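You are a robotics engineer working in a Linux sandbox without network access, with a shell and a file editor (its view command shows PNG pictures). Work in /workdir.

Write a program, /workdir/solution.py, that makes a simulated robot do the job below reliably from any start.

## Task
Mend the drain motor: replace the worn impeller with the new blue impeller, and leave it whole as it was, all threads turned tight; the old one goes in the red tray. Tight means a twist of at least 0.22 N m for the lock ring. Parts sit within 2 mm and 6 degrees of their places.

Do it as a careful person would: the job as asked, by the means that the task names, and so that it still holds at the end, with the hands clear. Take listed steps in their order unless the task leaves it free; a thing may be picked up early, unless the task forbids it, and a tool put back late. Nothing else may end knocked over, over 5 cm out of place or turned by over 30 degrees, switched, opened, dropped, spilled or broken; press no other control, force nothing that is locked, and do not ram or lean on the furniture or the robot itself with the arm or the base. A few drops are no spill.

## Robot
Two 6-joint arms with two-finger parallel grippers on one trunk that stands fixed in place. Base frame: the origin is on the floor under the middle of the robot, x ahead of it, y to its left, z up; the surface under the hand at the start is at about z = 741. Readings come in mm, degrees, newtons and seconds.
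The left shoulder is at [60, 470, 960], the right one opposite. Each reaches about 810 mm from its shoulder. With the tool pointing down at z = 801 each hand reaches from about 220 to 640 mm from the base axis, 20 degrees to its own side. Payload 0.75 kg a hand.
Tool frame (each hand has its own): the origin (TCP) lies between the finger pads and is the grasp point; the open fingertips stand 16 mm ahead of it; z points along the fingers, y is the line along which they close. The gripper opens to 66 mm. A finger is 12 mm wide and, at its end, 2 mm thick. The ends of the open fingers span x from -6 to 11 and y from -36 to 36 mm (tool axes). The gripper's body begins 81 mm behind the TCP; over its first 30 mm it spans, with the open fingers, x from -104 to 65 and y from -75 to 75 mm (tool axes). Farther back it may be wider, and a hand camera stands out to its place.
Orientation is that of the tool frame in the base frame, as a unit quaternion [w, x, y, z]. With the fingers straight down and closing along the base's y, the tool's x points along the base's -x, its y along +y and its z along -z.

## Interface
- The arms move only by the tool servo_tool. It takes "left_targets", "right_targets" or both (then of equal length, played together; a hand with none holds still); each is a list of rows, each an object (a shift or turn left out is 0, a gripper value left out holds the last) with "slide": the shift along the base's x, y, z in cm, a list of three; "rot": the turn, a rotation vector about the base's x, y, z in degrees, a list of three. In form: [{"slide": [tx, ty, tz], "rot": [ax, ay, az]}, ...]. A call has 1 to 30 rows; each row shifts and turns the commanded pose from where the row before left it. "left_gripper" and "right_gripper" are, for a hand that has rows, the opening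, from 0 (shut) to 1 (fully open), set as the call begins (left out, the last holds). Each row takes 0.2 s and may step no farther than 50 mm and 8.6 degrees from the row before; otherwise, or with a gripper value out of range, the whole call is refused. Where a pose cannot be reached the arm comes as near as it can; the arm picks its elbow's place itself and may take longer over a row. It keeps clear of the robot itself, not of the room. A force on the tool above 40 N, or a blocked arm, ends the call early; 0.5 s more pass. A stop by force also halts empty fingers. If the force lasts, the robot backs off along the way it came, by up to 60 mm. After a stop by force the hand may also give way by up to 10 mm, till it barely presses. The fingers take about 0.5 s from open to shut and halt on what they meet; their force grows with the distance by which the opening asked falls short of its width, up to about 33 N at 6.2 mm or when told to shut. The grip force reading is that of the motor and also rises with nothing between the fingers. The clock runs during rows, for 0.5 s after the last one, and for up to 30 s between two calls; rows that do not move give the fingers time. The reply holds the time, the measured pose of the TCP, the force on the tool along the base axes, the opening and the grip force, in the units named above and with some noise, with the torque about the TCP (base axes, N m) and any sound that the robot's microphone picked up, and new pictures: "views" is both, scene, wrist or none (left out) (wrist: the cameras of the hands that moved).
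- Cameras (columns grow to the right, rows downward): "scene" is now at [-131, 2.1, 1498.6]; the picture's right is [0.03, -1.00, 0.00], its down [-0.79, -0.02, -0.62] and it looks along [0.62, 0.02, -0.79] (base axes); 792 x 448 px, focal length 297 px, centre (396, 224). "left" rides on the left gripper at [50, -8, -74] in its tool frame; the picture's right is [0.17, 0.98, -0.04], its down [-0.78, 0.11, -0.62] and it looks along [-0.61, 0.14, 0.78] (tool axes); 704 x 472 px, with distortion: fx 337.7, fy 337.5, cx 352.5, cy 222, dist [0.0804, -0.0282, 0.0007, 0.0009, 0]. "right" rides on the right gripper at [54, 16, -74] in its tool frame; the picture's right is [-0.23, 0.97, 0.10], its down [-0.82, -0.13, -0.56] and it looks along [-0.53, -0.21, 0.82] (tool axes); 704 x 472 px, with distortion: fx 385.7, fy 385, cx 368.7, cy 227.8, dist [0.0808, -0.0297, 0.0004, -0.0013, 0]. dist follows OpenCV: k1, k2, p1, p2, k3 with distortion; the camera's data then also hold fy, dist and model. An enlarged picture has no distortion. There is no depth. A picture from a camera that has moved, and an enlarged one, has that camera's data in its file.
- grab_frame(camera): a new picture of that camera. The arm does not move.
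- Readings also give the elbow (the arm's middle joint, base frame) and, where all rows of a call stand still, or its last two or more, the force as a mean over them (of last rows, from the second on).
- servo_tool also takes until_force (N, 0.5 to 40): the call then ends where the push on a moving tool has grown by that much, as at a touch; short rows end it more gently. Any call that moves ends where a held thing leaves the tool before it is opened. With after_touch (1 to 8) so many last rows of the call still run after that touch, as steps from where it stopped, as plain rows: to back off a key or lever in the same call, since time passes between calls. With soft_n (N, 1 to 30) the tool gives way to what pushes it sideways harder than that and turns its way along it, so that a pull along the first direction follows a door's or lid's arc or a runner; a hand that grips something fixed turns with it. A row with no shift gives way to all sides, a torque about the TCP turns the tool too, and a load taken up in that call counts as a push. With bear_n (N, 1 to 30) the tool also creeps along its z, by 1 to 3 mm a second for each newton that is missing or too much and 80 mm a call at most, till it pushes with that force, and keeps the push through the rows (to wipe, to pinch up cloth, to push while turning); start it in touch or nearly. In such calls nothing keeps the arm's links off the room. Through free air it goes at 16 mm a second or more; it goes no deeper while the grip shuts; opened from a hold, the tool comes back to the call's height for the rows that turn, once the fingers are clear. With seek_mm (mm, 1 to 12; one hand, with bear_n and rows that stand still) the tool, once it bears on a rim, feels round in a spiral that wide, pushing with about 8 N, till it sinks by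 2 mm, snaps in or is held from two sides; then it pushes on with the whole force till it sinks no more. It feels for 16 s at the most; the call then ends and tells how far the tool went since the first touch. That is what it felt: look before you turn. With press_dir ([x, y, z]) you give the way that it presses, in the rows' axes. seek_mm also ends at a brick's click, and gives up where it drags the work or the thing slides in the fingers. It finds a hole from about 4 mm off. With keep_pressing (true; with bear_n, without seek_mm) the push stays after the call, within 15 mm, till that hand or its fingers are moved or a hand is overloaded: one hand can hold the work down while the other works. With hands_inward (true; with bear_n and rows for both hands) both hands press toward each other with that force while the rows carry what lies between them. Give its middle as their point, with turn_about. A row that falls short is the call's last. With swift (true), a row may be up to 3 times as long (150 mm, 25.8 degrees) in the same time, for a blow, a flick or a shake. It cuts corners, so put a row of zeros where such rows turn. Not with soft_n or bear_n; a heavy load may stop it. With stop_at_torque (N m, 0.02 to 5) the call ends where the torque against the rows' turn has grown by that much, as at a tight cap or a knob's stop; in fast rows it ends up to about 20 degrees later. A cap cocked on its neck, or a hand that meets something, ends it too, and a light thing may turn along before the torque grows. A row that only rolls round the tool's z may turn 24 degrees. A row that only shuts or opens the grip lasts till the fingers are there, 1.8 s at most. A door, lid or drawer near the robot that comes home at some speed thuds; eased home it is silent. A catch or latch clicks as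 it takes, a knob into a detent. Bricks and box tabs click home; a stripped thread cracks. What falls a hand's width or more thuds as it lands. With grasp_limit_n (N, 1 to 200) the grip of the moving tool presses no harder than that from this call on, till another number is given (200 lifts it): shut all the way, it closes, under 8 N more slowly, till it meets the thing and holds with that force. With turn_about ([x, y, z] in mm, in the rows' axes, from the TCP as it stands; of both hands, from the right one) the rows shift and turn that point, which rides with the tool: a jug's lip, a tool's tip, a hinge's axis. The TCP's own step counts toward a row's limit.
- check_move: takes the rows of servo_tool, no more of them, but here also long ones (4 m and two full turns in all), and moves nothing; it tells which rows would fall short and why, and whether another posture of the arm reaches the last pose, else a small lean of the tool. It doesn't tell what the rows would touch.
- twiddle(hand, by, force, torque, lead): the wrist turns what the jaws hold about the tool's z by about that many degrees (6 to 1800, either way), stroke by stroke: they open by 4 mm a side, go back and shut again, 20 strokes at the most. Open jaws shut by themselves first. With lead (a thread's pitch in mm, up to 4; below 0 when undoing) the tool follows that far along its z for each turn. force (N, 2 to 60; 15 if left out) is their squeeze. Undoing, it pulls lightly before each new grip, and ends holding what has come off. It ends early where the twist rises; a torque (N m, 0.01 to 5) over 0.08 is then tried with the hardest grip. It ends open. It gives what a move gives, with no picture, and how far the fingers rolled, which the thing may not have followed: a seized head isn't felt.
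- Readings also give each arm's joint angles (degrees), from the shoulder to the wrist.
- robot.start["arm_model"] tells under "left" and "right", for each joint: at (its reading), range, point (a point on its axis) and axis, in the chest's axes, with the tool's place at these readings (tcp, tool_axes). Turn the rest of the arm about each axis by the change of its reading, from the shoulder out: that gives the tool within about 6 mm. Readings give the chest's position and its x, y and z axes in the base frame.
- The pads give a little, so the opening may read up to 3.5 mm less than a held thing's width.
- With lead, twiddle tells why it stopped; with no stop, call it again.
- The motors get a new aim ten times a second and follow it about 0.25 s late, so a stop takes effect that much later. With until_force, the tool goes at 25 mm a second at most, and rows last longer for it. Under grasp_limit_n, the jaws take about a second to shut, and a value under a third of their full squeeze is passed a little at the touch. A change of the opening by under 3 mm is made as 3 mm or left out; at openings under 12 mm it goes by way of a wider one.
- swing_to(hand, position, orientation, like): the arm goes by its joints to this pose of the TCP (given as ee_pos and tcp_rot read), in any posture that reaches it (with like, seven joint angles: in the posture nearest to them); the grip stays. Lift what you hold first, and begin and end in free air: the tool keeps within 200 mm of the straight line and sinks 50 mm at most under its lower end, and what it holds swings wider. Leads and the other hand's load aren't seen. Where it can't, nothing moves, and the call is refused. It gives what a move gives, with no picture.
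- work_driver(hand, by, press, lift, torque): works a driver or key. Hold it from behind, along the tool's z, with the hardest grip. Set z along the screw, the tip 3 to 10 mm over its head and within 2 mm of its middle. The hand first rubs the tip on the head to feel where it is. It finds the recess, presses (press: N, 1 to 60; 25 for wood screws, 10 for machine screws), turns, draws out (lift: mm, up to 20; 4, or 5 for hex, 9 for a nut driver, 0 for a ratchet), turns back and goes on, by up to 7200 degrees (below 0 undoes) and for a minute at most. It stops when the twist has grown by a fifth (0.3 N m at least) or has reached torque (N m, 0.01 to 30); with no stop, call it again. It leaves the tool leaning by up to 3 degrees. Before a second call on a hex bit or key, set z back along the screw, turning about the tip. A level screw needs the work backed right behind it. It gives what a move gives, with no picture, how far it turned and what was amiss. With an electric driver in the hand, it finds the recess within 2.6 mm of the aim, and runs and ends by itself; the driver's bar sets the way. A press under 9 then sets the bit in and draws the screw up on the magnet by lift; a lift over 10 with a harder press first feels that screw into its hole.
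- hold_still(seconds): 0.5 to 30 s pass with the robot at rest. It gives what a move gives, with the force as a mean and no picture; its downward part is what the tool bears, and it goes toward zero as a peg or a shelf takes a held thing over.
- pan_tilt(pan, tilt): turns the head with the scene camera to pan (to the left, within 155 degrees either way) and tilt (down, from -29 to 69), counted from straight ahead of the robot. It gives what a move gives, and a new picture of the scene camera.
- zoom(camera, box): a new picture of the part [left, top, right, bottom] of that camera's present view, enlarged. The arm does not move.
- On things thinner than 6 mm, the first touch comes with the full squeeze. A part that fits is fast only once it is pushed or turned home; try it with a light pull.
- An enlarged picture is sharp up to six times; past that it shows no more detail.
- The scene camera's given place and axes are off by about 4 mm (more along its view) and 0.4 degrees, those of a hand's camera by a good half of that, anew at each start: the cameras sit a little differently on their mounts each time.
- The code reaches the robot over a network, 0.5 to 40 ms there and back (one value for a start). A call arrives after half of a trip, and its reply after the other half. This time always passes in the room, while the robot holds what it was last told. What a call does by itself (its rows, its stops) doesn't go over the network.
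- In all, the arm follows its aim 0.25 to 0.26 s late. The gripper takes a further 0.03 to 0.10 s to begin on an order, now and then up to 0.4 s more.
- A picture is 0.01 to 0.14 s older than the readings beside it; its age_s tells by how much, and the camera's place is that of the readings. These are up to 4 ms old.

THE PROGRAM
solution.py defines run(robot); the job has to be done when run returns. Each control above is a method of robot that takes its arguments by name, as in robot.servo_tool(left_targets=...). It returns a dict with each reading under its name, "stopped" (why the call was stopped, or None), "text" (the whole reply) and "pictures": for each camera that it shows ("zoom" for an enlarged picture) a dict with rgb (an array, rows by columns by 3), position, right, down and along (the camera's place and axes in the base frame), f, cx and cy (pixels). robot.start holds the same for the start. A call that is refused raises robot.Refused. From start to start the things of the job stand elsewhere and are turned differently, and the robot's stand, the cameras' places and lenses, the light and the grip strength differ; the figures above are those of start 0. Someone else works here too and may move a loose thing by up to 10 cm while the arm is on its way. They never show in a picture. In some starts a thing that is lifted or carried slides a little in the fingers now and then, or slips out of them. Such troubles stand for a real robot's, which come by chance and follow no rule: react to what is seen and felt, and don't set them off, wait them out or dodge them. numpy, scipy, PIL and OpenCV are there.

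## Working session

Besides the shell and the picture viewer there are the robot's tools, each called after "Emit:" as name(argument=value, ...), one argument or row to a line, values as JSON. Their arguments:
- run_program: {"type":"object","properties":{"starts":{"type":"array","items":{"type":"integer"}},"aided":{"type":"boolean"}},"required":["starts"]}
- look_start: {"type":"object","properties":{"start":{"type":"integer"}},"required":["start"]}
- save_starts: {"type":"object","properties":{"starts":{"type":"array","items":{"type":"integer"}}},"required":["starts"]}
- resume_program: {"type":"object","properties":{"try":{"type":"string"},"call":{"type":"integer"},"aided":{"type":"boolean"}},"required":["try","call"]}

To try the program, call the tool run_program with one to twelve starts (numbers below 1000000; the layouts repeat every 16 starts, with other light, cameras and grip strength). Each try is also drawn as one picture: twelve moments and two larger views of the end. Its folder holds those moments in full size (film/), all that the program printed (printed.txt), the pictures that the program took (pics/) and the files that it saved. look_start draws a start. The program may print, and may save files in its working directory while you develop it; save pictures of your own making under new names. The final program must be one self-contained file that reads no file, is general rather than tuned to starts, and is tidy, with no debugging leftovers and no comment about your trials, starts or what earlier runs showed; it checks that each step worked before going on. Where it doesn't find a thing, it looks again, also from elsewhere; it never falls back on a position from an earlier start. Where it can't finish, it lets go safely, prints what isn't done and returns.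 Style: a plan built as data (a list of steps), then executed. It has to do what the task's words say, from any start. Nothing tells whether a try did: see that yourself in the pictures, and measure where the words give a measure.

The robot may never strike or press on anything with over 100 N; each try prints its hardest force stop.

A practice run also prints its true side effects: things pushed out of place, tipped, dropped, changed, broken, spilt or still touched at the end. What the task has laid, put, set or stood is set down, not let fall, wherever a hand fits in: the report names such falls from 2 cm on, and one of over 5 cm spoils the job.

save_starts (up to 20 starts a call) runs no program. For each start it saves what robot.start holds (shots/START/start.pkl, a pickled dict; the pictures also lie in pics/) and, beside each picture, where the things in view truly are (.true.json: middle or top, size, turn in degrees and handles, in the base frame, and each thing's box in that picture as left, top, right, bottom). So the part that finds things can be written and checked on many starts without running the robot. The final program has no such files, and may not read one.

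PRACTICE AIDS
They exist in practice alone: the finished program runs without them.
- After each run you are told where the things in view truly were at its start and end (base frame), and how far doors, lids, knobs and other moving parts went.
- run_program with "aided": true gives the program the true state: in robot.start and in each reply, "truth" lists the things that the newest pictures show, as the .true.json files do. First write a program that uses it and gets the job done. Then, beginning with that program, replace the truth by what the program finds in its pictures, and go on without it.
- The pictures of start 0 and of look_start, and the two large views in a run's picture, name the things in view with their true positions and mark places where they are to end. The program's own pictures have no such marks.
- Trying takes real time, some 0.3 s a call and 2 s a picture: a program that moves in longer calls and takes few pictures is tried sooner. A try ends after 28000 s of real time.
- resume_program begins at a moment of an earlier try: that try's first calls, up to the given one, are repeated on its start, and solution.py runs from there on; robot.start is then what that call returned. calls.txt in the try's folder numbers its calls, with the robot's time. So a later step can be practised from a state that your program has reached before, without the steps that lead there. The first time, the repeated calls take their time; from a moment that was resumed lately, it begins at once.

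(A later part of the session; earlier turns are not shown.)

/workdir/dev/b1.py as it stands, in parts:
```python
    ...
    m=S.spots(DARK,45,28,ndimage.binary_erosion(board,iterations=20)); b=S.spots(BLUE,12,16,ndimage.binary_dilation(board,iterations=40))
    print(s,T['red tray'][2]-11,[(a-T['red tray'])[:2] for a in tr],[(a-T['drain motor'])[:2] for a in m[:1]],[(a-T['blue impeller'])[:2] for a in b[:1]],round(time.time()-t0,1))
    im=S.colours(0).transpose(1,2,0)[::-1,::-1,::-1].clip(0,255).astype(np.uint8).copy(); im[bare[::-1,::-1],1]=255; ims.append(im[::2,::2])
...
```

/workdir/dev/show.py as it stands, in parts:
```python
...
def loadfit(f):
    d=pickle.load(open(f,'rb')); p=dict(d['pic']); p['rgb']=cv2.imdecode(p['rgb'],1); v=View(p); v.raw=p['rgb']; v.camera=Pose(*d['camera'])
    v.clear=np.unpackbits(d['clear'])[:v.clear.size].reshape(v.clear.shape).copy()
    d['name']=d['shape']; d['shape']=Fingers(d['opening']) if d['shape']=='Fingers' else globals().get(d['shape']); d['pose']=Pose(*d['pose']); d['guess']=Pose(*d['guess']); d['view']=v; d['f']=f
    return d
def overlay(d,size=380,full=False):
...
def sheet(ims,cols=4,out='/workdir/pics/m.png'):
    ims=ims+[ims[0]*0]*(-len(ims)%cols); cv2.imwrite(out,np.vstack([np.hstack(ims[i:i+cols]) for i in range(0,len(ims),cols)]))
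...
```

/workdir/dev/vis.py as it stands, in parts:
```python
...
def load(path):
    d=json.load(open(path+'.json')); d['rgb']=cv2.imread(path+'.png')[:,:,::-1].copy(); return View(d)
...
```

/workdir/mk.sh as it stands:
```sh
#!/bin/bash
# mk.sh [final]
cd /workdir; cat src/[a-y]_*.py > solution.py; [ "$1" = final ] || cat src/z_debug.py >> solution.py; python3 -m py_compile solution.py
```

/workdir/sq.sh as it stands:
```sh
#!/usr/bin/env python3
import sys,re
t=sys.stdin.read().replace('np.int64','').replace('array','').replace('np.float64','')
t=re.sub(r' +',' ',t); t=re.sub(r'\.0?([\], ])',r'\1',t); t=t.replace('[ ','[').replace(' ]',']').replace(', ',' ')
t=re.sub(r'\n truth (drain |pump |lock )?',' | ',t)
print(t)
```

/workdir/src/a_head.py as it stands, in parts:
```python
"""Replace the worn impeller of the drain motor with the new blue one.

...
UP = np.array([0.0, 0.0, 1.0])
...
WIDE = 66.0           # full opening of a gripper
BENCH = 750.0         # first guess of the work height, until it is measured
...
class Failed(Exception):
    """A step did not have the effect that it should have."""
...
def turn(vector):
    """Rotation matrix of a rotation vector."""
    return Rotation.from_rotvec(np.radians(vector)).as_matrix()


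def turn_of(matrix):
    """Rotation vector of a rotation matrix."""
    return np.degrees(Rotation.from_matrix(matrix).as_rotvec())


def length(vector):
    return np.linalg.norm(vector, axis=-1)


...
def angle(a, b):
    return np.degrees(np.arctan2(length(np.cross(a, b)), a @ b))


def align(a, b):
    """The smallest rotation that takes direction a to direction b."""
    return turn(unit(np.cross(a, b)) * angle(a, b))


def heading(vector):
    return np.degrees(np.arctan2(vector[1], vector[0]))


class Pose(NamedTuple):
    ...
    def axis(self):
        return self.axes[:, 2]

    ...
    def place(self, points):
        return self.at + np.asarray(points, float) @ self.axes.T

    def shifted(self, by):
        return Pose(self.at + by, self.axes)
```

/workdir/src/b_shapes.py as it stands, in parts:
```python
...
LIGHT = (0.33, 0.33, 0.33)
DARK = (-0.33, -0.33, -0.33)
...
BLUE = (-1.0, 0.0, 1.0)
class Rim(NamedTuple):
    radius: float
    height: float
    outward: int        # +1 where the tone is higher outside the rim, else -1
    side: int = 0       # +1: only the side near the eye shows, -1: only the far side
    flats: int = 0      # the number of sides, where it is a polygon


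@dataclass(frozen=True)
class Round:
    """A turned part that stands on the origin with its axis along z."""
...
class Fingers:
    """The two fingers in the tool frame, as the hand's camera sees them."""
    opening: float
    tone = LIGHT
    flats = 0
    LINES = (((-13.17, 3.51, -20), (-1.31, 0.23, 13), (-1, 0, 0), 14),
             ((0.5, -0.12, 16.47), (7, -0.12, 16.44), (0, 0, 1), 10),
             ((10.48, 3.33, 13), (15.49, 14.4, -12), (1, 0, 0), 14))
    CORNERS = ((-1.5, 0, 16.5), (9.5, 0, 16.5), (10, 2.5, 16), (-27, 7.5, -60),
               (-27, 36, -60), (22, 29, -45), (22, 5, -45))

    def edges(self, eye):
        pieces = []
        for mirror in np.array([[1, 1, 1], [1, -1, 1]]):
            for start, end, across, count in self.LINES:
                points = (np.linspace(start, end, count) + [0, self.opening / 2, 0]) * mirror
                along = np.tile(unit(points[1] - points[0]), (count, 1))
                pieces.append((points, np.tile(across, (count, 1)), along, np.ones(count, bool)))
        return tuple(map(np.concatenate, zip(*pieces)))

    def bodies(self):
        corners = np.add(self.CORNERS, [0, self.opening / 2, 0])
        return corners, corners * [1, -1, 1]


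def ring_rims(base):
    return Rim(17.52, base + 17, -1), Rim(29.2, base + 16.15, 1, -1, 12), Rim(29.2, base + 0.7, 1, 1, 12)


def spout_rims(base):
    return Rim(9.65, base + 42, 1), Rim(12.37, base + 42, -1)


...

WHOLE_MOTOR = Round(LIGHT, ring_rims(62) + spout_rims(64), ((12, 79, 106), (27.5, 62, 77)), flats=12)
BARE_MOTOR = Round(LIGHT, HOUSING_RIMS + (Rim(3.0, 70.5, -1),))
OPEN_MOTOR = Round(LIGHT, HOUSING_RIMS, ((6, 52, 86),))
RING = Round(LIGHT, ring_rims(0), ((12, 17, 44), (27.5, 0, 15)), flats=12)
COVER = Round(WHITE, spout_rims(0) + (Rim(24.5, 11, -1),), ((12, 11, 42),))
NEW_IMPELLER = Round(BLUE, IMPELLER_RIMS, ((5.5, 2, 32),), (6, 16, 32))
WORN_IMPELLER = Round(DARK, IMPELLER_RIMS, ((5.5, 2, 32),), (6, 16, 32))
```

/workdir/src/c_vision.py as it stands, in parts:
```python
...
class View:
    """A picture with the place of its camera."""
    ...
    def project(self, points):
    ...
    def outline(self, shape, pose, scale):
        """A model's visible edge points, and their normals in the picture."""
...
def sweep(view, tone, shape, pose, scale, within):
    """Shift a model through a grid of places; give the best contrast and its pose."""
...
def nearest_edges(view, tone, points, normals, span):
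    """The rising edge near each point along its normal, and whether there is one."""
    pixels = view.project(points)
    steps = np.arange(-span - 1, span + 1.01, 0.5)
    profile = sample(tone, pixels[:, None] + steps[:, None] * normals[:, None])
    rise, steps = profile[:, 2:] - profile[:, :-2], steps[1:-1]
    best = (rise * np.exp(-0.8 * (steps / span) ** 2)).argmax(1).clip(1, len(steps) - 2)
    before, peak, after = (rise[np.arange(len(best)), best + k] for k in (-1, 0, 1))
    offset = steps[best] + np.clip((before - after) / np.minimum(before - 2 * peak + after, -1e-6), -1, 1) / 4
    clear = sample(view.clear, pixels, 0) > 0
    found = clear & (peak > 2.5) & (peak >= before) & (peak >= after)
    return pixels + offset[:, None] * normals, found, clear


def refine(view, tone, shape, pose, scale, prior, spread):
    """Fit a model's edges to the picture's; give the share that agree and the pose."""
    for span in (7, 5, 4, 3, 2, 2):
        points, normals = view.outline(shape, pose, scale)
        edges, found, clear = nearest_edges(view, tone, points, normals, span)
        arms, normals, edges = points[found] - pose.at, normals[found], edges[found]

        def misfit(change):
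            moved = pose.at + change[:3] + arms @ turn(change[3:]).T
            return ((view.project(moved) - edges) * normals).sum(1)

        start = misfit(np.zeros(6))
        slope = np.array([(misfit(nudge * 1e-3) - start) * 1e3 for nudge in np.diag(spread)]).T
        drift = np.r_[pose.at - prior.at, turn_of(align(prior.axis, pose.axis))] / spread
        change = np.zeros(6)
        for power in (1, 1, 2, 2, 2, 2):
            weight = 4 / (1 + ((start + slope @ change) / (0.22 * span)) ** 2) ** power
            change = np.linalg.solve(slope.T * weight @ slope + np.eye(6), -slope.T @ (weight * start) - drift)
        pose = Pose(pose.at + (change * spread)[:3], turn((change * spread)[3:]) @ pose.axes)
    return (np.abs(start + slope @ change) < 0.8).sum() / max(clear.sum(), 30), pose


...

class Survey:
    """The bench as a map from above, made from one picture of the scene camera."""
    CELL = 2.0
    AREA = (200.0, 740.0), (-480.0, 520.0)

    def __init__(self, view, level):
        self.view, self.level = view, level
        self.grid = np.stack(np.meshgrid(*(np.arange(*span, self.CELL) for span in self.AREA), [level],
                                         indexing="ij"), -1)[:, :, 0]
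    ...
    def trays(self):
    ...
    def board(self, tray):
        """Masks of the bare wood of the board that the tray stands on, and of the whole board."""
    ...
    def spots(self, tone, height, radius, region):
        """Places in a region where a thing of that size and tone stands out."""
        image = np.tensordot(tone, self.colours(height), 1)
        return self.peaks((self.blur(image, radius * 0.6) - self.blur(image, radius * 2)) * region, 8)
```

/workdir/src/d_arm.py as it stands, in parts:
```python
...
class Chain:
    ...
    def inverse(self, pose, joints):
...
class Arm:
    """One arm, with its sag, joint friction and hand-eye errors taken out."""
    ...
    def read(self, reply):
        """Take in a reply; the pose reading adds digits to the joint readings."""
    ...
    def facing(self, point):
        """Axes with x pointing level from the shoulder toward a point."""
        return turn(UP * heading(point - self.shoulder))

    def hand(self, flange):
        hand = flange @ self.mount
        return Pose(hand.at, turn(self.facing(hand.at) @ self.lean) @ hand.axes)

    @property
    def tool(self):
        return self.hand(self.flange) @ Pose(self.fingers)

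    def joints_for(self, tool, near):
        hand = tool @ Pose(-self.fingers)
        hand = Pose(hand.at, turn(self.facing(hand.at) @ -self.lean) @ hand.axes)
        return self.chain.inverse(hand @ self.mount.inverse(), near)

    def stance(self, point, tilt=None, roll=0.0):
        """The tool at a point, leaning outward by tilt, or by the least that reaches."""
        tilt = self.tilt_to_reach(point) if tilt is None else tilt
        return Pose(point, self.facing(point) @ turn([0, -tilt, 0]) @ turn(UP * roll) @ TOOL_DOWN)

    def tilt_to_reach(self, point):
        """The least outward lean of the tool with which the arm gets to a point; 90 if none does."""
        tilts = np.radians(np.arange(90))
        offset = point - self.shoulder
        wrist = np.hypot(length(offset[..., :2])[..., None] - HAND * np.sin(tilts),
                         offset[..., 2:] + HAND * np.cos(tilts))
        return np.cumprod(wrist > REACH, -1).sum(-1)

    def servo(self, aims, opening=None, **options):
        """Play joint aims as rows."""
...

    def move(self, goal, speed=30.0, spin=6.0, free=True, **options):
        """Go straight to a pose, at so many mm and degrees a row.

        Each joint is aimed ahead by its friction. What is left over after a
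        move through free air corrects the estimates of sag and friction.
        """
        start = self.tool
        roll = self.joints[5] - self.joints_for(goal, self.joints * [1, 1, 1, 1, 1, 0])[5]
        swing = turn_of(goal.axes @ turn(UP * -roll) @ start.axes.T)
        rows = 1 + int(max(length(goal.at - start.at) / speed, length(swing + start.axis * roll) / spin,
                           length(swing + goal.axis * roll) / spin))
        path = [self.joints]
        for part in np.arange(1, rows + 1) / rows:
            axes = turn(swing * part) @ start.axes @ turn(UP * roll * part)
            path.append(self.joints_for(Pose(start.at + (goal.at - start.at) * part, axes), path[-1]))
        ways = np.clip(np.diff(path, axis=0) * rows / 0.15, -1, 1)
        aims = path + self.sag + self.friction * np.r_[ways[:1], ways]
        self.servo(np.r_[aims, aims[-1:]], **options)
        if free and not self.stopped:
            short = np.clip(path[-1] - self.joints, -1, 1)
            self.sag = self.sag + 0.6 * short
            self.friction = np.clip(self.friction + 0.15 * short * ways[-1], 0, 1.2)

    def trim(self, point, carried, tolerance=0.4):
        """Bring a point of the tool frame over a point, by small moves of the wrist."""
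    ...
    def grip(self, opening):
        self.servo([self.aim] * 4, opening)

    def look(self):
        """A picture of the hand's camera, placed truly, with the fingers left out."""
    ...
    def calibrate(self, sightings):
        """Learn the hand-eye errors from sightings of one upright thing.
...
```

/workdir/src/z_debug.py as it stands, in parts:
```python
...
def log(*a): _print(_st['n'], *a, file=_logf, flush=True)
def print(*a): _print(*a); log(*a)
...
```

View /workdir/pics/m.png

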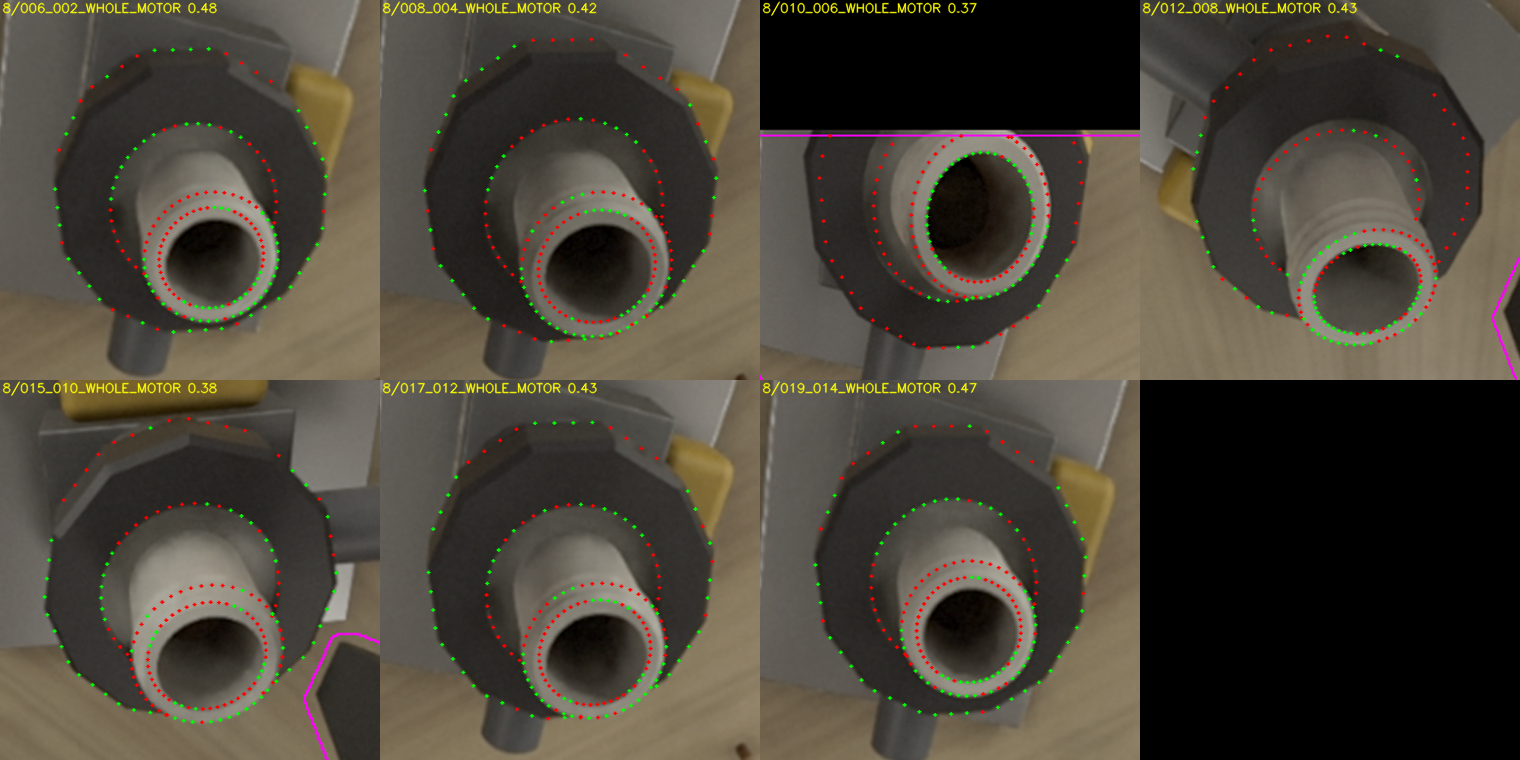

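```bash
cd /workdir && python3 - <<'E'
t=open('src/c_vision.py').read()
a=t.index('def refine('); b=t.index('class Survey')
t=t[:a]+'''def refine(view, tone, shape, pose, scale, prior, spread, spans):
    """Fit a model's edges to the picture's; give the share that agree and the pose."""
    pivot = Pose(UP * shape.middle * scale)
    for span in spans:
        points, normals = view.outline(shape, pose, scale)
        edges, strength, clear = nearest_edges(view, tone, points, normals, span)
        centre = (pose @ pivot).at

        def misfit(change):
            moved = centre + change[:3] + (points - centre) @ turn(change[3:]).T
            return ((view.project(moved) - edges) * normals).sum(1)

        start = misfit(np.zeros(6))
        slope = np.array([(misfit(nudge * 1e-3) - start) * 1e3 for nudge in np.diag(spread)]).T
        drift = np.r_[centre - (prior @ pivot).at, turn_of(align(prior.axis, pose.axis))] / spread
        change = np.zeros(6)
        for width in np.array([2, 1, 0.7, 0.5, 0.4, 0.4]) * span:
            weight = 4 * strength / (1 + ((start + slope @ change) / width) ** 2) ** 2
            change = np.linalg.solve(slope.T * weight @ slope + np.eye(6), -slope.T @ (weight * start) - drift)
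        pose = Pose(centre + (change * spread)[:3], turn((change * spread)[3:]) @ pose.axes) @ pivot.inverse()
    return (np.sqrt(strength) * np.exp(-0.7 * (start + slope @ change) ** 2)).sum() / max(clear.sum(), 30), pose


def locate(view, shape, guess, scale, within=6.0, height=20.0, tilt=5.0, leans=()):
    """Find a model near a guess; give the share of its edges that agree, and its pose.

    within is how far to search; height and tilt tell how uncertain the guess
    is in these; leans are further tilts to try in every direction.
    """
    tone = view.rgb @ np.float32(shape.tone)
    tries = [guess.axes @ turn(UP * yaw) for yaw in ((0, 10, -10) if shape.flats else (0,))]
    tries += [turn(turn(UP * way)[0] * lean) for lean in leans for way in range(0, 360, 45 if lean < 45 else 20)]
    starts = sorted((sweep(view, tone, shape, Pose(guess.at, axes), scale, within) for axes in tries),
                    key=lambda start: -start[0])
    spread = np.array([within, within, height, tilt, tilt, 10.0 if shape.flats else 0.01])
    fits = [refine(view, tone, shape, pose, scale, Pose(guess.at, pose.axes), spread, spans)
            for pose in [guess] + [pose for _, pose in starts[:3]]
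            for spans in ((12, 9, 7, 5, 4, 3, 2, 2), (4, 3, 3, 2, 2))]
    return max(fits, key=lambda fit: fit[0])


'''+t[b:]
t=t.replace('''    found = clear & (peak > 2.5) & (peak >= before) & (peak >= after)
    return pixels + offset[:, None] * normals, found, clear''','''    strength = np.clip((peak - 1.5) / 7, 0, 1) * (clear & (peak >= before) & (peak >= after))
    return pixels + offset[:, None] * normals, strength, clear''').replace('along its normal, and whether there is one.','along its normal, its strength, and whether it is in view.')
open('src/c_vision.py','w').write(t)
t=open('src/b_shapes.py').read()
t=t.replace('''    flats: int = 0

    def edges''','''
    @property
    def flats(self):
        return max(rim.flats for rim in self.rims)

    @property
    def middle(self):
        return np.mean([rim.height for rim in self.rims])

    def edges''').replace(", flats=12)",")").replace("    flats = 0\n","    flats = middle = 0\n")
open('src/b_shapes.py','w').write(t)
E
cat > dev/refit.py <<'E'
import sys,time; sys.path.insert(0,'/workdir/dev')
from show import *
for f in sys.argv[1:]:
    d=loadfit(f); t=time.time(); q,p=locate(d['view'],d['shape'],d['guess'],d['scale'],*d['a'],**d['k'])
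    print(f.split('_start')[-1].replace('fits/','')[:16],'%.2f>%.2f'%(d['q'],q),p.place(UP*d['shape'].middle*d['scale']).round(1),turn_of(align(UP,p.axis))[:2].round(1),'%.1fs'%(time.time()-t))
E
python3 dev/refit.py runs/020_start{0,8}/fits/*WHOLE* | ./sq.sh; python3 dev/show.py -r runs/020_start8/fits/*WHOLE*
```

```text
0/006_002_WHOLE_ 0.39>0.46 [392.8 99.3 831.8] [-1.1 -2.2] 0.5s
0/008_004_WHOLE_ 0.36>0.36 [391.6 99.4 832] [-1.8 -1.9] 0.3s
0/010_006_WHOLE_ 0.46>0.41 [392 99.5 827.2] [-3 -1.1] 0.2s
0/012_008_WHOLE_ 0.42>0.43 [388.4 99.8 828.7] [-5.3 -0.4] 0.2s
0/015_010_WHOLE_ 0.33>0.40 [391.2 95.9 832.1] [-1.8 0.1] 0.2s
0/017_012_WHOLE_ 0.39>0.37 [392.8 98.4 831.3] [-0.1 0.7] 0.2s
0/019_014_WHOLE_ 0.44>0.43 [392.2 99.5 831.5] [-1.5 -2.1] 0.2s
8/006_002_WHOLE_ 0.48>0.45 [398.9 164 820] [-3.6 -1.1] 0.5s
8/008_004_WHOLE_ 0.42>0.35 [398.1 166.8 823.2] [-3.8 -1.5] 0.3s
8/010_006_WHOLE_ 0.37>0.39 [399.4 168 811.1] [-4.5 -3.2] 0.2s
8/012_008_WHOLE_ 0.43>0.41 [391.8 172.3 817] [-3.8 -2.3] 0.2s
8/015_010_WHOLE_ 0.38>0.39 [397.4 160.6 823.9] [-4.3 0.6] 0.2s
8/017_012_WHOLE_ 0.43>0.37 [401.1 165.4 817.2] [-2.8 5.2] 0.2s
8/019_014_WHOLE_ 0.47>0.46 [398.5 164 820.1] [-3.7 -1.3] 0.2s
Traceback (most recent call last):
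  File "/workdir/dev/show.py", line 27, in <module>
    sheet([overlay(d,380 if len(D)<9 else 280,'-f' in sys.argv) for d in D],min(4,len(D)) if len(D)<9 else 5)
           ~~~~~~~^^^^^^^^^^^^^^^^^^^^^^^^^^^^^^^^^^^^^^^^^^^^^
  File "/workdir/dev/show.py", line 11, in overlay
    e,found,clear=nearest_edges(v,v.rgb@np.float32(d['shape'].tone),P,n,2); good=found&(length(e-uv)<0.8)
                                                                                 ~~~~~^^~~~~~~~~~~~~~~~~~
TypeError: ufunc 'bitwise_and' not supported for the input types, and the inputs could not be safely coerced to any supported types according to the casting rule ''safe''
```

View /workdir/pics/m.png

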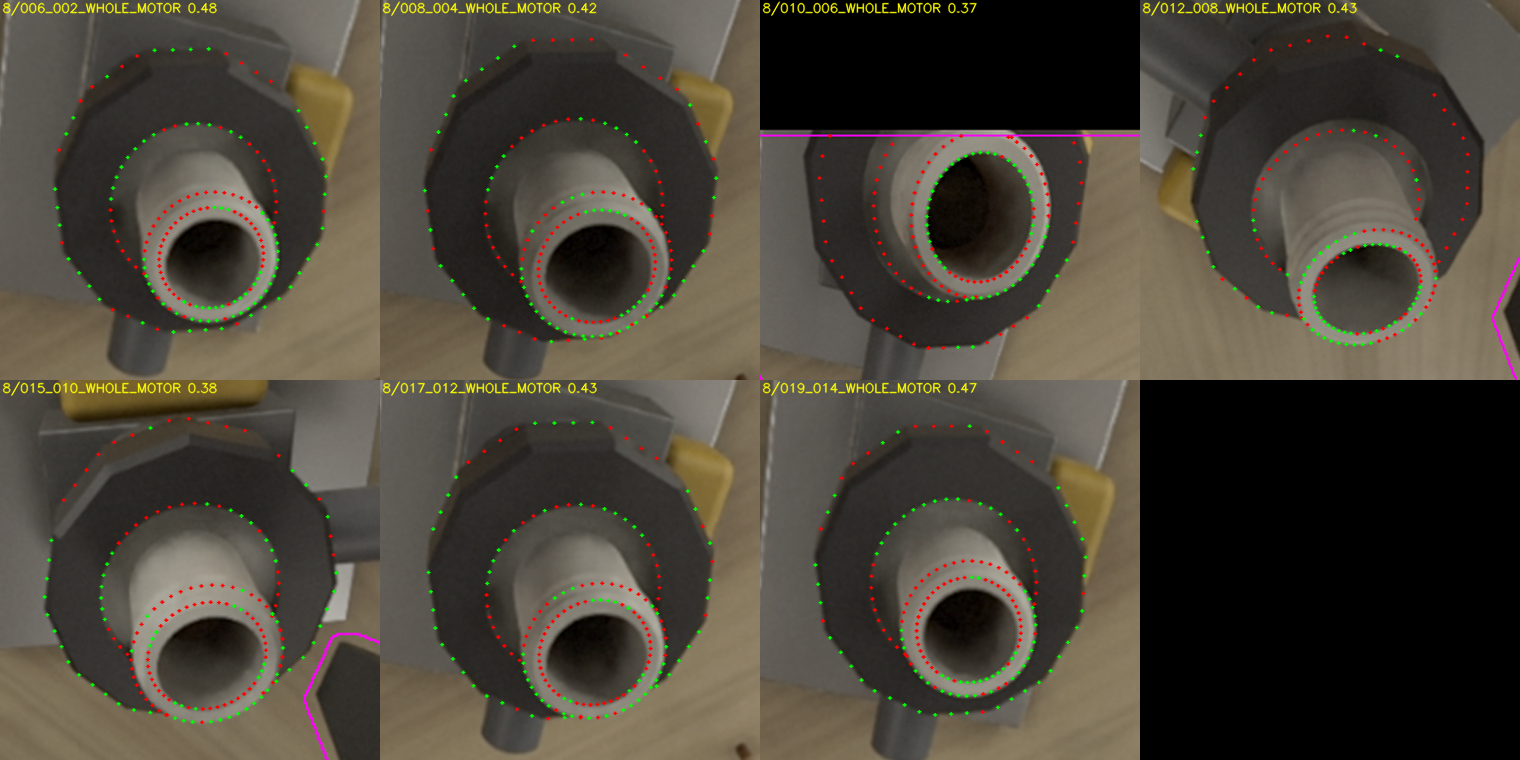

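```bash
cd /workdir && sed -i 's/good=found&/good=(found>0.2)\&/' dev/show.py && cat > dev/dims.py <<'E'
import sys,time; sys.path.insert(0,'/workdir/dev')
from show import *
def joint(D,make,x,sig,tilt=5,spans=(4,3,2,2,2),height=20):
    x=np.array(x,float); x0=x.copy(); sig=np.array(sig,float)*np.ones(len(x)); n=len(x)
    for span in spans:
        H=np.diag(1/sig**2); g=-(x-x0)/sig**2; Q=[]
        for d in D:
            v=d['view']; sh=make(x); tone=v.rgb@np.float32(sh.tone); sp=np.array([20,20,height,tilt,tilt,10 if sh.flats else .01])
            d['shape']=sh; d['q'],d['pose']=refine(v,tone,sh,d['pose'],d['scale'],d.get('prior',d['pose']),sp,(span,span)); p=d['pose']; Q.append(d['q'])
            P,nr=v.outline(sh,p,d['scale']); e,st,cl=nearest_edges(v,tone,P,nr,span); eye=p.inverse().place(v.camera.at)/d['scale']; shown=sh.edges(eye)[3]; c=p.place(UP*sh.middle*d['scale'])
            def res(y): return ((v.project(c+y[n:n+3]+(p.place(make(x+y[:n]).edges(eye)[0][shown]*d['scale'])-c)@turn(y[n+3:]).T)-e)*nr).sum(1)
            r=res(np.zeros(n+6)); J=np.array([(res(k*1e-3)-r)*1e3 for k in np.eye(n+6)]).T; w=4*st/(1+(r/(0.5*span))**2)**2
            A=J.T*w@J; A[n:,n:]+=np.diag(1/sp**2); b=-J.T@(w*r); K=A[:n,n:]@np.linalg.inv(A[n:,n:]); H+=A[:n,:n]-K@A[n:,:n]; g+=b[:n]
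        x=x+np.linalg.solve(H,g)
    print('dims',x,'sd',np.sqrt(np.diag(np.linalg.inv(H))),'q',np.round(Q,2)); return x
E
cat > dev/b2.py <<'E'
import sys; sys.path.insert(0,'/workdir/dev')
from dims import *
D=[loadfit(f) for f in sorted(glob.glob('runs/020_start*/fits/*WHOLE*')) if '/010' not in f]
def make(x): return Round(LIGHT,(Rim(x[0],x[1],-1),Rim(29.2,x[2],1,-1,12),Rim(29.2,x[3],1,1,12),Rim(x[4],106,1),Rim(x[5],x[6],-1)),((12,x[1],105),(27.5,x[3],x[1]-2)))
for dh in (-2,0,2,4,6):
    sh=make([17.52,79-dh,78.15-dh,62.7-dh,9.65,12.37,106]); print(dh,np.round([locate(d['view'],sh,d['pose'],1,6)[0] for d in D[::4]],2))
E
python3 dev/b2.py; cat dev/a8.py | head -30; python3 -c "
import json,glob
for t in json.load(open(glob.glob('shots/0/pics/*scene*true.json')[0])): print(t)" | head -5
```

```text
-2 [0.43 0.37 0.43 0.49 0.47 0.38]
0 [0.46 0.39 0.46 0.52 0.42 0.4 ]
2 [0.4  0.42 0.45 0.47 0.45 0.39]
4 [0.38 0.35 0.47 0.46 0.46 0.41]
6 [0.35 0.35 0.46 0.47 0.44 0.39]
import pickle,sys,glob; sys.path.insert(0,'dev')
from ex import *
s=pickle.load(open('shots/0/start.pkl','rb'))
ch=Chain(s['arm_model']['left'],np.array(s['chest position']))
L=pickle.load(open(sorted(glob.glob('runs/*/log.pkl'))[-1],'rb'))
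C=np.array([l[1] for l in L]);Q=np.array([l[2] for l in L])
tau=[]
for l in L:
    J=ch.fk(l[2],True)[2]; tau.append(np.r_[(np.degrees(J[:3]).T@l[3]/1000)[:3],(J[3:].T@l[4])[3:]])
tau=-np.array(tau)/[0.4,2,2.3,0.08,0.08,0.08]*[0.22,0.7,0.5,0.25,0.25,0.22]
W=np.full((6*170,len(L)*8+10,3),255,np.uint8)
for j in range(6):
    sc=60 if j in(1,2) else 90
    for g in np.arange(-1,1.01,0.25): cv2.line(W,(0,int(j*170+100-g*sc)),(W.shape[1],int(j*170+100-g*sc)),(0,0,0) if g==0 else (225,225,225)) if abs(g)<0.6 else 0
    for Y,col in ((C-C[0],(255,0,0)),(Q-Q[0],(0,0,255)),(tau,(0,160,0))):
        cv2.polylines(W,[np.c_[np.arange(len(L))*8,j*170+100-Y[:,j]*sc].astype(np.int32)],False,col,1,cv2.LINE_AA)
cv2.imwrite('pics/m.png',W)
time_s
things
```

```bash
cd /workdir && cat > dev/b2.py <<'E'
import sys; sys.path.insert(0,'/workdir/dev')
from dims import *
D=[loadfit(f) for f in sorted(glob.glob('runs/020_start*/fits/*WHOLE*')) if '/010' not in f]
def make(x): return Round(LIGHT,(Rim(x[0],x[1],-1),Rim(29.2,x[2],1,-1,12),Rim(29.2,x[3],1,1,12),Rim(x[4],106,1),Rim(x[5],x[6],-1)),((12,x[1],103),(27.5,x[3],x[1]-2)))
x=[17.52,79,78.15,62.7,8.7,11.8,106]
for it in range(2):
    for d in D: d['q'],d['pose']=locate(d['view'],make(x),d['pose'],1,8)
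    x=joint(D,make,x,2)
for s in (0,1,8,14): joint([d for d in D if f'start{s}/' in d['f']],make,x,2,spans=(3,2,2))
sheet([overlay(d) for d in D[::3]])
E
python3 dev/b2.py
```

```text
dims [ 17.78  79.39  77.89  62.74   8.8   11.92 105.  ] sd [0.02 0.07 0.11 0.19 0.01 0.02 0.02] q [0.63 0.65 0.67 0.59 0.67 0.58 0.72 0.63 0.73 0.64 0.72 0.74 0.65 0.69 0.7  0.65 0.73 0.69 0.63 0.6  0.62 0.62 0.55 0.62]
dims [ 17.8   79.45  78.06  62.82   8.82  11.95 105.  ] sd [0.02 0.07 0.11 0.19 0.01 0.02 0.02] q [0.62 0.65 0.67 0.58 0.65 0.59 0.73 0.64 0.75 0.64 0.74 0.73 0.67 0.69 0.69 0.64 0.73 0.68 0.65 0.6  0.62 0.62 0.53 0.62]
dims [ 17.83  79.39  78.12  62.93   8.81  11.97 104.98] sd [0.03 0.16 0.25 0.54 0.03 0.04 0.05] q [0.64 0.67 0.67 0.6  0.63 0.59]
dims [ 17.77  79.34  77.71  62.64   8.8   11.87 105.02] sd [0.03 0.11 0.17 0.28 0.03 0.03 0.04] q [0.73 0.72 0.75 0.64 0.73 0.74]
dims [ 17.87  79.72  78.45  63.12   8.84  12.03 105.01] sd [0.04 0.18 0.25 0.49 0.03 0.04 0.06] q [0.66 0.55 0.63 0.55 0.56 0.62]
dims [ 17.8   79.64  78.3   63.2    8.85  11.97 105.01] sd [0.04 0.16 0.25 0.38 0.03 0.04 0.05] q [0.7  0.68 0.72 0.66 0.74 0.69]
```

View /workdir/pics/m.png

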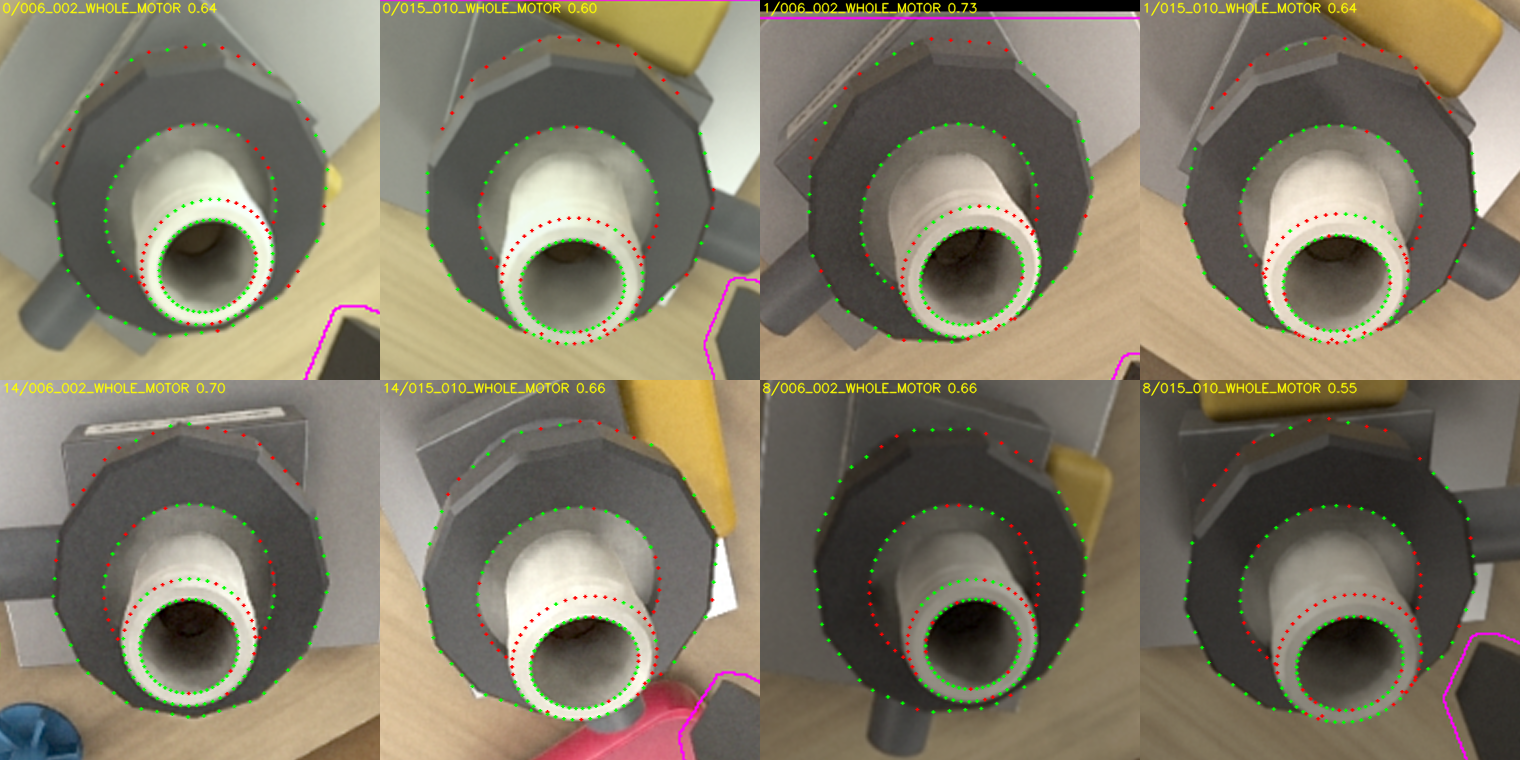

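```bash
cd /workdir && cat > dev/b2.py <<'E'
import sys; sys.path.insert(0,'/workdir/dev')
from dims import *
exec(open('src/d_arm.py').read())
D=[loadfit(f) for f in sorted(glob.glob('runs/020_start*/fits/*WHOLE*'))]
def make(x): return Round(LIGHT,(Rim(x[0],x[1],-1,1),Rim(29.2,x[2],1,-1,12),Rim(29.2,x[3],1,1,12),Rim(x[4],106,1),Rim(x[5],x[6],-1,-1)),((12,x[1],103),(27.5,x[3],x[1]-2)))
x=[17.8,79.45,78.06,62.8,8.82,11.95,105]
for d in D: d['q'],d['pose']=locate(d['view'],make(x),d['guess'],1,*d['a'])
x=joint(D,make,x,2)
class R: pass
for s in (0,1,8,14):
    R.start=pickle.load(open(f'shots/{s}/start.pkl','rb')); A=Arm(R,'left'); K=A.flange.inverse()@View(R.start['pictures']['left']).camera
    S=[(d['view'].camera@K.inverse(),K,d['view'].camera.inverse()@d['pose']@Pose(UP*95)) for d in D if f'start{s}/' in d['f']]
    c,sc=A.calibrate(S); print(s,c-UP*95*sc,round(sc,4),A.lean,A.mount.at,turn_of(A.mount.axes)); print((A.misfit[:-7].reshape(-1,5)*[.25,.25,.4,.46,.46]).T.round(1))
E
python3 dev/b2.py | ./sq.sh
```

```text
dims [17.76 79.27 77.8 62.63 8.79 12.06 104.67] sd [0.03 0.11 0.13 0.21 0.02 0.02 0.05] q [0.7 0.75 0.8 0.8 0.68 0.68 0.69 0.79 0.75 0.78 0.76 0.74 0.79 0.82 0.81 0.77 0.78 0.77 0.8 0.77 0.78 0.72 0.66 0.8 0.72 0.75 0.68 0.76]
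0 [389.62 98.03 753.19] 0.9705 [-0.46 0.84 0.39] [-1.7 -1.83 0] [0.06 0.02 0]
[[0.1 0.1 -0.1 -0.1 -0 -0 0.1]
 [-0.2 0.1 -0.1 -0.1 0.1 -0 0.2]
 [-0.1 -0.2 0.2 0.1 -0.4 0.3 0]
 [0.2 0 0 -0 -0 0.1 0.1]
 [0.1 -0 0.1 0 0.1 -0 0]]
1 [389.38 34.66 766.03] 0.9648 [2.54 -0.87 -0.96] [-1.81 0.73 0] [0.03 -0.08 0]
[[-0.1 0.2 0.1 -0 0.1 -0.1 -0.2]
 [0.1 -0 -0 0.1 -0 0.1 -0.2]
 [0.2 0.2 -0.1 -0.1 0.1 0 -0.4]
 [-0.1 -0.1 -0.1 -0.1 -0 -0.1 -0.1]
 [-0.1 -0 -0.1 -0.1 0.1 0 -0]]
8 [395.47 166.39 751.02] 0.9337 [2.28 2.11 -1.4] [-2.18 -2.64 0] [-0.26 -0.03 0]
[[-0.3 0 0 -0.1 0.1 0.1 0]
 [-0.2 -0 -0 0.1 0.1 0.3 -0.1]
 [-0.3 0.3 0.1 -0.2 -0.1 0.5 -0.1]
 [0.1 -0.1 -0.1 0.2 -0.2 -0.1 0.1]
 [-0.1 -0.1 0 -0.2 0 -0.2 -0]]
14 [421.42 209.57 763.35] 0.9467 [1.56 -1.05 0.54] [-0.34 -3.78 0] [-0.12 0.21 0]
[[-0.1 0 0.2 0.1 0 -0 -0.1]
 [-0.3 0.2 0 0 -0.1 0.4 -0.2]
 [-0.1 -0.1 0.2 -0 0.2 -0.1 -0.1]
 [-0 -0.1 -0.1 -0 -0.1 -0.1 0]
 [-0 -0.1 -0 -0.2 0 -0.2 -0.1]]
```

```bash
cd /workdir/src && python3 - <<'E'
t=open('b_shapes.py').read()
t=t.replace("Rim(17.52, base + 17, -1), Rim(29.2, base + 16.15, 1, -1, 12), Rim(29.2, base + 0.7, 1, 1, 12)","Rim(17.76, base + 17.27, -1, 1), Rim(29.2, base + 15.8, 1, -1, 12), Rim(29.2, base + 0.63, 1, 1, 12)")
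t=t.replace("Rim(9.65, base + 42, 1), Rim(12.37, base + 42, -1)","Rim(8.79, base + 42, 1), Rim(12.06, base + 40.67, -1, -1)")
t=t.replace("(12, 79, 106)","(12, 79, 103)").replace("(12, 11, 42)","(12, 11, 39)")
open('b_shapes.py','w').write(t)
t=open('d_arm.py').read()
t=t.replace("def move(self, goal, speed=30.0, spin=6.0, free=True, **options):","def move(self, goal, speed=30.0, spin=6.0, free=True, pause=0, **options):")
t=t.replace("self.servo(np.r_[aims, aims[-1:]], **options)","self.servo([aims[0]] * pause + [*aims, aims[-1]], **options)")
open('d_arm.py','w').write(t)
E
cat > e_job.py <<'E'
# ----------------------------------------------------------------- the job

PAD = np.array([2.0, 0.0, 8.0])  # the middle of the finger pads in the tool frame
SEEN = 0.45                      # the share of a model's edges that must agree


@dataclass(eq=False)
class Part:
    """A part of the pump, with nominal sizes."""
    name: str
    shape: Round
    radius: float
    hold: float         # height above its underside at which it is gripped
    width: float        # its width there
    entry: float        # height of its underside above the board where it starts to engage
    seat: float         # and where it is home
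    pose: Pose = None


class Job:
    def __init__(self, robot):
        self.robot = robot
        self.arms = [Arm(robot, side) for side in ("left", "right")]
        self.level, self.scale = BENCH, 1.0
        self.ring = Part("lock ring", RING, 29.2, 11.5, 56.4, 75, 68)
        self.cover = Part("pump cover", COVER, 24.5, 31, 24, 72, 64)
        self.worn = Part("worn impeller", WORN_IMPELLER, 18.5, 26, 12, 72, 52)
        self.new = Part("blue impeller", NEW_IMPELLER, 18.5, 26, 12, 72, 52)

    # Moving about

    def over_motor(self, height):
        return self.motor + UP * height * self.scale

    def travel(self, arm, goal, **options):
        """Go up, across and down to a pose, with the other arm out of the way."""
        for other in self.arms:
            if other is not arm:
                self.stand_aside(other)
        start = arm.tool
        if length((goal.at - start.at)[:2]) > 45:
            past_motor = length((np.linspace(start.at, goal.at, 30) - self.motor)[:, :2]).min() < 110
            top = self.level + (145 * self.scale if past_motor else 105)
            if start.at[2] < top - 5:
                arm.move(start.shifted(UP * (top - start.at[2])), speed=20)
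            if goal.at[2] < top - 5:
                arm.move(goal.shifted(UP * (top - goal.at[2])))
        arm.move(goal, speed=20, **options)

    def stand_aside(self, arm):
        aside = np.array([330, 0.94 * arm.shoulder[1], BENCH + 250])
        if length(aside - arm.tool.at) > 30:
            rise = self.level + 150 - arm.tool.at[2]
            if rise > 0:
                arm.move(arm.tool.shifted(UP * rise))
            arm.move(arm.stance(aside), speed=40)

    # Looking

    def survey(self):
        for arm in self.arms:
            self.stand_aside(arm)
        scene = View(self.robot.pan_tilt(pan=0, tilt=52)["pictures"]["scene"])
        corners = scene.project([[x, y, self.level] for x in Survey.AREA[0] for y in Survey.AREA[1]])
        box = np.r_[corners.min(0), corners.max(0)].astype(int).tolist()
        self.map = survey = Survey(View(self.robot.zoom(camera="scene", box=box)["pictures"]["zoom"]), self.level)
        self.tray = survey.trays()[0]
        self.bare, self.board = survey.board(self.tray)
        self.motor = survey.spots(DARK, 45, 28, ndimage.binary_erosion(self.board, iterations=15))[0]
        self.arm = min(self.arms, key=lambda arm: length(self.motor - arm.shoulder) - 30 * (arm.side == "left"))

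    def measure_motor(self):
        arm, sightings, pose = self.arm, [], Pose(self.motor)
        for height, out, roll, within in ((165, 0, 0, 40), (135, 0, 0, 12), (135, -25, 0, 8), (170, 10, 0, 8),
                                          (135, 0, 110, 10), (135, 0, -110, 10)):
            point = pose.place(UP * 95) + UP * (height - 95) + arm.facing(pose.at)[:, 0] * out
            arm.move(arm.stance(point, roll=roll))
            view = arm.look()
            agreement, pose = locate(view, WHOLE_MOTOR, pose, 1.0, within)
            sightings.append((arm.flange, arm.hand(arm.flange).inverse() @ view.camera,
                              view.camera.inverse() @ pose @ Pose(UP * 95)))
        middle, self.scale = arm.calibrate(sightings)
        self.motor = middle - UP * 95 * self.scale
        self.level = self.motor[2]
        self.ring.pose = Pose(self.over_motor(62), pose.axes)
        self.map = Survey(self.map.view, self.level)
        self.tray = self.map.trays()[0]
        self.bare, self.board = self.map.board(self.tray)
        self.new.pose = Pose(self.map.spots(BLUE, 12, 16, ndimage.binary_dilation(self.board, iterations=40))[0])
        print('CAL', self.motor, round(self.scale, 4), 'lean', arm.lean, 'mount', arm.mount.at + arm.fingers, 'worst', np.abs(arm.misfit).max().round(1))

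    def see(self, view, shape, guess, name, **search):
        agreement, pose = locate(view, shape, guess, self.scale, **search)
        if agreement < SEEN:
            raise Failed(f"the {name} is not seen where it should be")
        return pose

    def see_held(self, arm, part):
        """Measure how a part sits in the fingers; give the picture with the part left out."""
        if abs(arm.width - part.width * self.scale) > 4:
            raise Failed(f"the {part.name} is not in the fingers")
        view = arm.look()
        part.pose = self.see(view, part.shape, arm.tool @ arm.held, part.name, height=3)
        arm.held = arm.tool.inverse() @ part.pose
        return view

    def free_spot(self, radius, cost):
        """The cheapest place on the bare board with that much room."""
        room = ndimage.distance_transform_edt(np.pad(self.bare, 1))[1:-1, 1:-1] * Survey.CELL
        for part in (self.ring, self.cover, self.worn, self.new):
            if part.pose is not None:
                room = np.minimum(room, length((self.map.grid - part.pose.at)[..., :2]) - part.radius - 15)
        room = np.minimum(room, length(self.map.grid - self.motor) - 80)
        places = self.map.grid[room > 20]
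        return places[np.argmin(cost(places) + 10 * np.maximum(radius - room[room > 20], 0))]

    # Handling

    def grasp_pose(self, arm, part, roll=0.0):
        point = part.pose.place(UP * part.hold * self.scale)
        if part.shape.flats:
            roll += (heading(part.pose.axes[:, 0]) - heading(point - arm.shoulder) - roll) % 30 - 15
        tool = arm.stance(point, arm.tilt_to_reach(np.r_[point[:2], self.level + 105]), roll)
        if angle(part.pose.axis, UP) > 10:
            closing = tool.axes[:, 1]
            square = closing - part.pose.axis * (closing @ part.pose.axis)
            tool = Pose(point, align(closing, square) @ tool.axes)
        return tool @ Pose(-PAD)

    def close_on(self, arm, part, roll=0.0):
        goal = self.grasp_pose(arm, part, roll)
        above = goal.shifted(UP * 20)
        arm.move(above, speed=10, opening=part.width + 16)
        arm.trim(above.place(PAD), PAD, 1.0)
        arm.move(goal, speed=5)
        arm.trim(goal.place(PAD), PAD, 0.7)
        arm.grip(0)
        if abs(arm.width - part.width * self.scale) > 4:
            raise Failed(f"the fingers missed the {part.name}")
        arm.held = arm.tool.inverse() @ part.pose

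    def lift(self, arm, part, height):
        arm.move(arm.tool.shifted(UP * height), speed=5, free=False)
        self.see_held(arm, part)

    def let_go(self, arm, part, rise=30):
        part.pose = arm.tool @ arm.held
        arm.move(arm.tool, free=False)
        arm.grip(part.width + 16)
        arm.held = None
        arm.move(arm.tool.shifted(UP * rise), speed=8)

    def pick(self, arm, part):
        """Take a part that lies loose."""
        self.travel(arm, self.grasp_pose(arm, part).shifted(UP * 55), opening=WIDE)
        part.pose = self.see(arm.look(), part.shape, Pose(part.pose.at), part.name, within=35, leans=(25,))
        arm.move(self.grasp_pose(arm, part).shifted(UP * 27), speed=10)
        part.pose = self.see(arm.look(), part.shape, part.pose, part.name, within=8)
        self.close_on(arm, part)
        self.lift(arm, part, 20)

    def put(self, arm, part, spot):
        """Set the held part down, by touch."""
        upright = np.degrees(np.arctan2(-arm.held.axis[0], -arm.held.axis[2]))
        tool = arm.stance(spot, max(min(upright, 40), arm.tilt_to_reach(spot + UP * 105)))
        placed = tool @ arm.held
        goal = tool.shifted(spot - placed.at + UP * part.radius * length(placed.axis[:2]))
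        self.travel(arm, goal.shifted(UP * 30))
        arm.move(goal.shifted(UP * 12), speed=6)
        for height in range(9, -25, -3):
            arm.move(goal.shifted(UP * height), free=False)
            if arm.tool.at[2] - goal.at[2] - height > 3:
                break
        self.let_go(arm, part)

    # The steps

    def grip_ring(self, roll):
        arm, ring = self.arm, self.ring
        self.travel(arm, self.grasp_pose(arm, ring, roll).shifted(UP * 30), opening=WIDE)
        ring.pose = self.see(arm.look(), RING, ring.pose, ring.name, tilt=0.5)
        self.motor[:2] = ring.pose.at[:2]

    def roll_ring(self, by, **options):
        arm, tool = self.arm, self.arm.tool
        pivot = Pose(tool.place(PAD))
        goal = pivot @ Pose(np.zeros(3), turn(UP * by) @ align(-tool.axis, UP)) @ pivot.inverse() @ tool
        arm.move(goal, free=False, pause=4, **options)

    def unscrew(self):
        arm, ring, heights = self.arm, self.ring, []
        for _ in range(9):
            self.grip_ring(-135)
            heights.append(ring.pose.at[2])
            if len(heights) > 2 and heights[-1] - heights[-2] < 0.7:
                break
            self.close_on(arm, ring, -135)
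            self.roll_ring(270, bear_n=12)
            self.let_go(arm, ring)
        print('heights', np.array(heights) - self.level)

    def set_aside(self, part, rise):
        arm = self.arm
        self.close_on(arm, part)
        self.lift(arm, part, rise)
        spot = self.free_spot(55, lambda places: length(places - self.motor)
                              + 3 * np.abs(length((places - arm.shoulder)[:, :2]) - 440).clip(90))
        self.put(arm, part, spot)

    def remove_ring(self):
        self.grip_ring(0)
        self.set_aside(self.ring, 55)

    def remove_cover(self):
        arm, cover = self.arm, self.cover
        cover.pose = Pose(self.over_motor(cover.seat))
        self.travel(arm, self.grasp_pose(arm, cover).shifted(UP * 30), opening=WIDE)
        cover.pose = self.see(arm.look(), COVER, cover.pose, cover.name, within=12, tilt=1)
        self.motor[:2] = cover.pose.at[:2]
        self.set_aside(cover, 40)

    def see_motor(self, view, shape):
        self.motor[:2] = self.see(view, shape, Pose(self.motor), "motor", within=10, height=0.5, tilt=0.1).at[:2]

    def remove_worn(self):
        arm, worn = self.arm, self.worn
        self.travel(arm, arm.stance(self.over_motor(115)), opening=WIDE)
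        self.see_motor(arm.look(), OPEN_MOTOR)
        worn.pose = Pose(self.over_motor(worn.seat))
        self.close_on(arm, worn)
        self.lift(arm, worn, 35)
        if arm.tilt_to_reach(self.tray + UP * 105) > 15:
            other = self.arms[arm is self.arms[0]]
            self.put(arm, worn, self.relay_spot(other))
            arm = other
            self.pick(arm, worn)
        self.put(arm, worn, self.tray + UP * 4)

    def relay_spot(self, other):
        return self.free_spot(45, lambda places: 40 * self.arm.tilt_to_reach(places + UP * 150)
                              + 4 * other.tilt_to_reach(places + UP * 105) + 0.2 * length(places - self.motor))

    def fetch_new(self):
        new = self.new
        for _ in range(3):
            above = new.pose.at + UP * 105
            arm = min(self.arms, key=lambda arm: arm.tilt_to_reach(above) - 5 * (arm is self.arm))
            self.pick(arm, new)
            if arm is self.arm and angle(arm.held.axis, -UP) < 8:
                return
            self.put(arm, new, self.relay_spot(arm))

    def look_bare(self):
        arm = self.arm
        for h, roll in ((140, 0), (110, 120), (110, -120), (110, 0)):
            self.travel(arm, arm.stance(self.over_motor(h), roll=roll), opening=WIDE)
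            self.see_motor(arm.look(), BARE_MOTOR)


def run(robot):
    job = Job(robot)
    for step in (job.survey, job.measure_motor, job.unscrew, job.remove_ring, job.remove_cover, job.remove_worn, job.look_bare, job.fetch_new):
        log('STEP', step.__name__)
        step()
E
sed -i 's/^SEEN = 0.45 /SEEN = 0.15 /' e_job.py; cd ..; ./mk.sh
```

```text
(no output)
```

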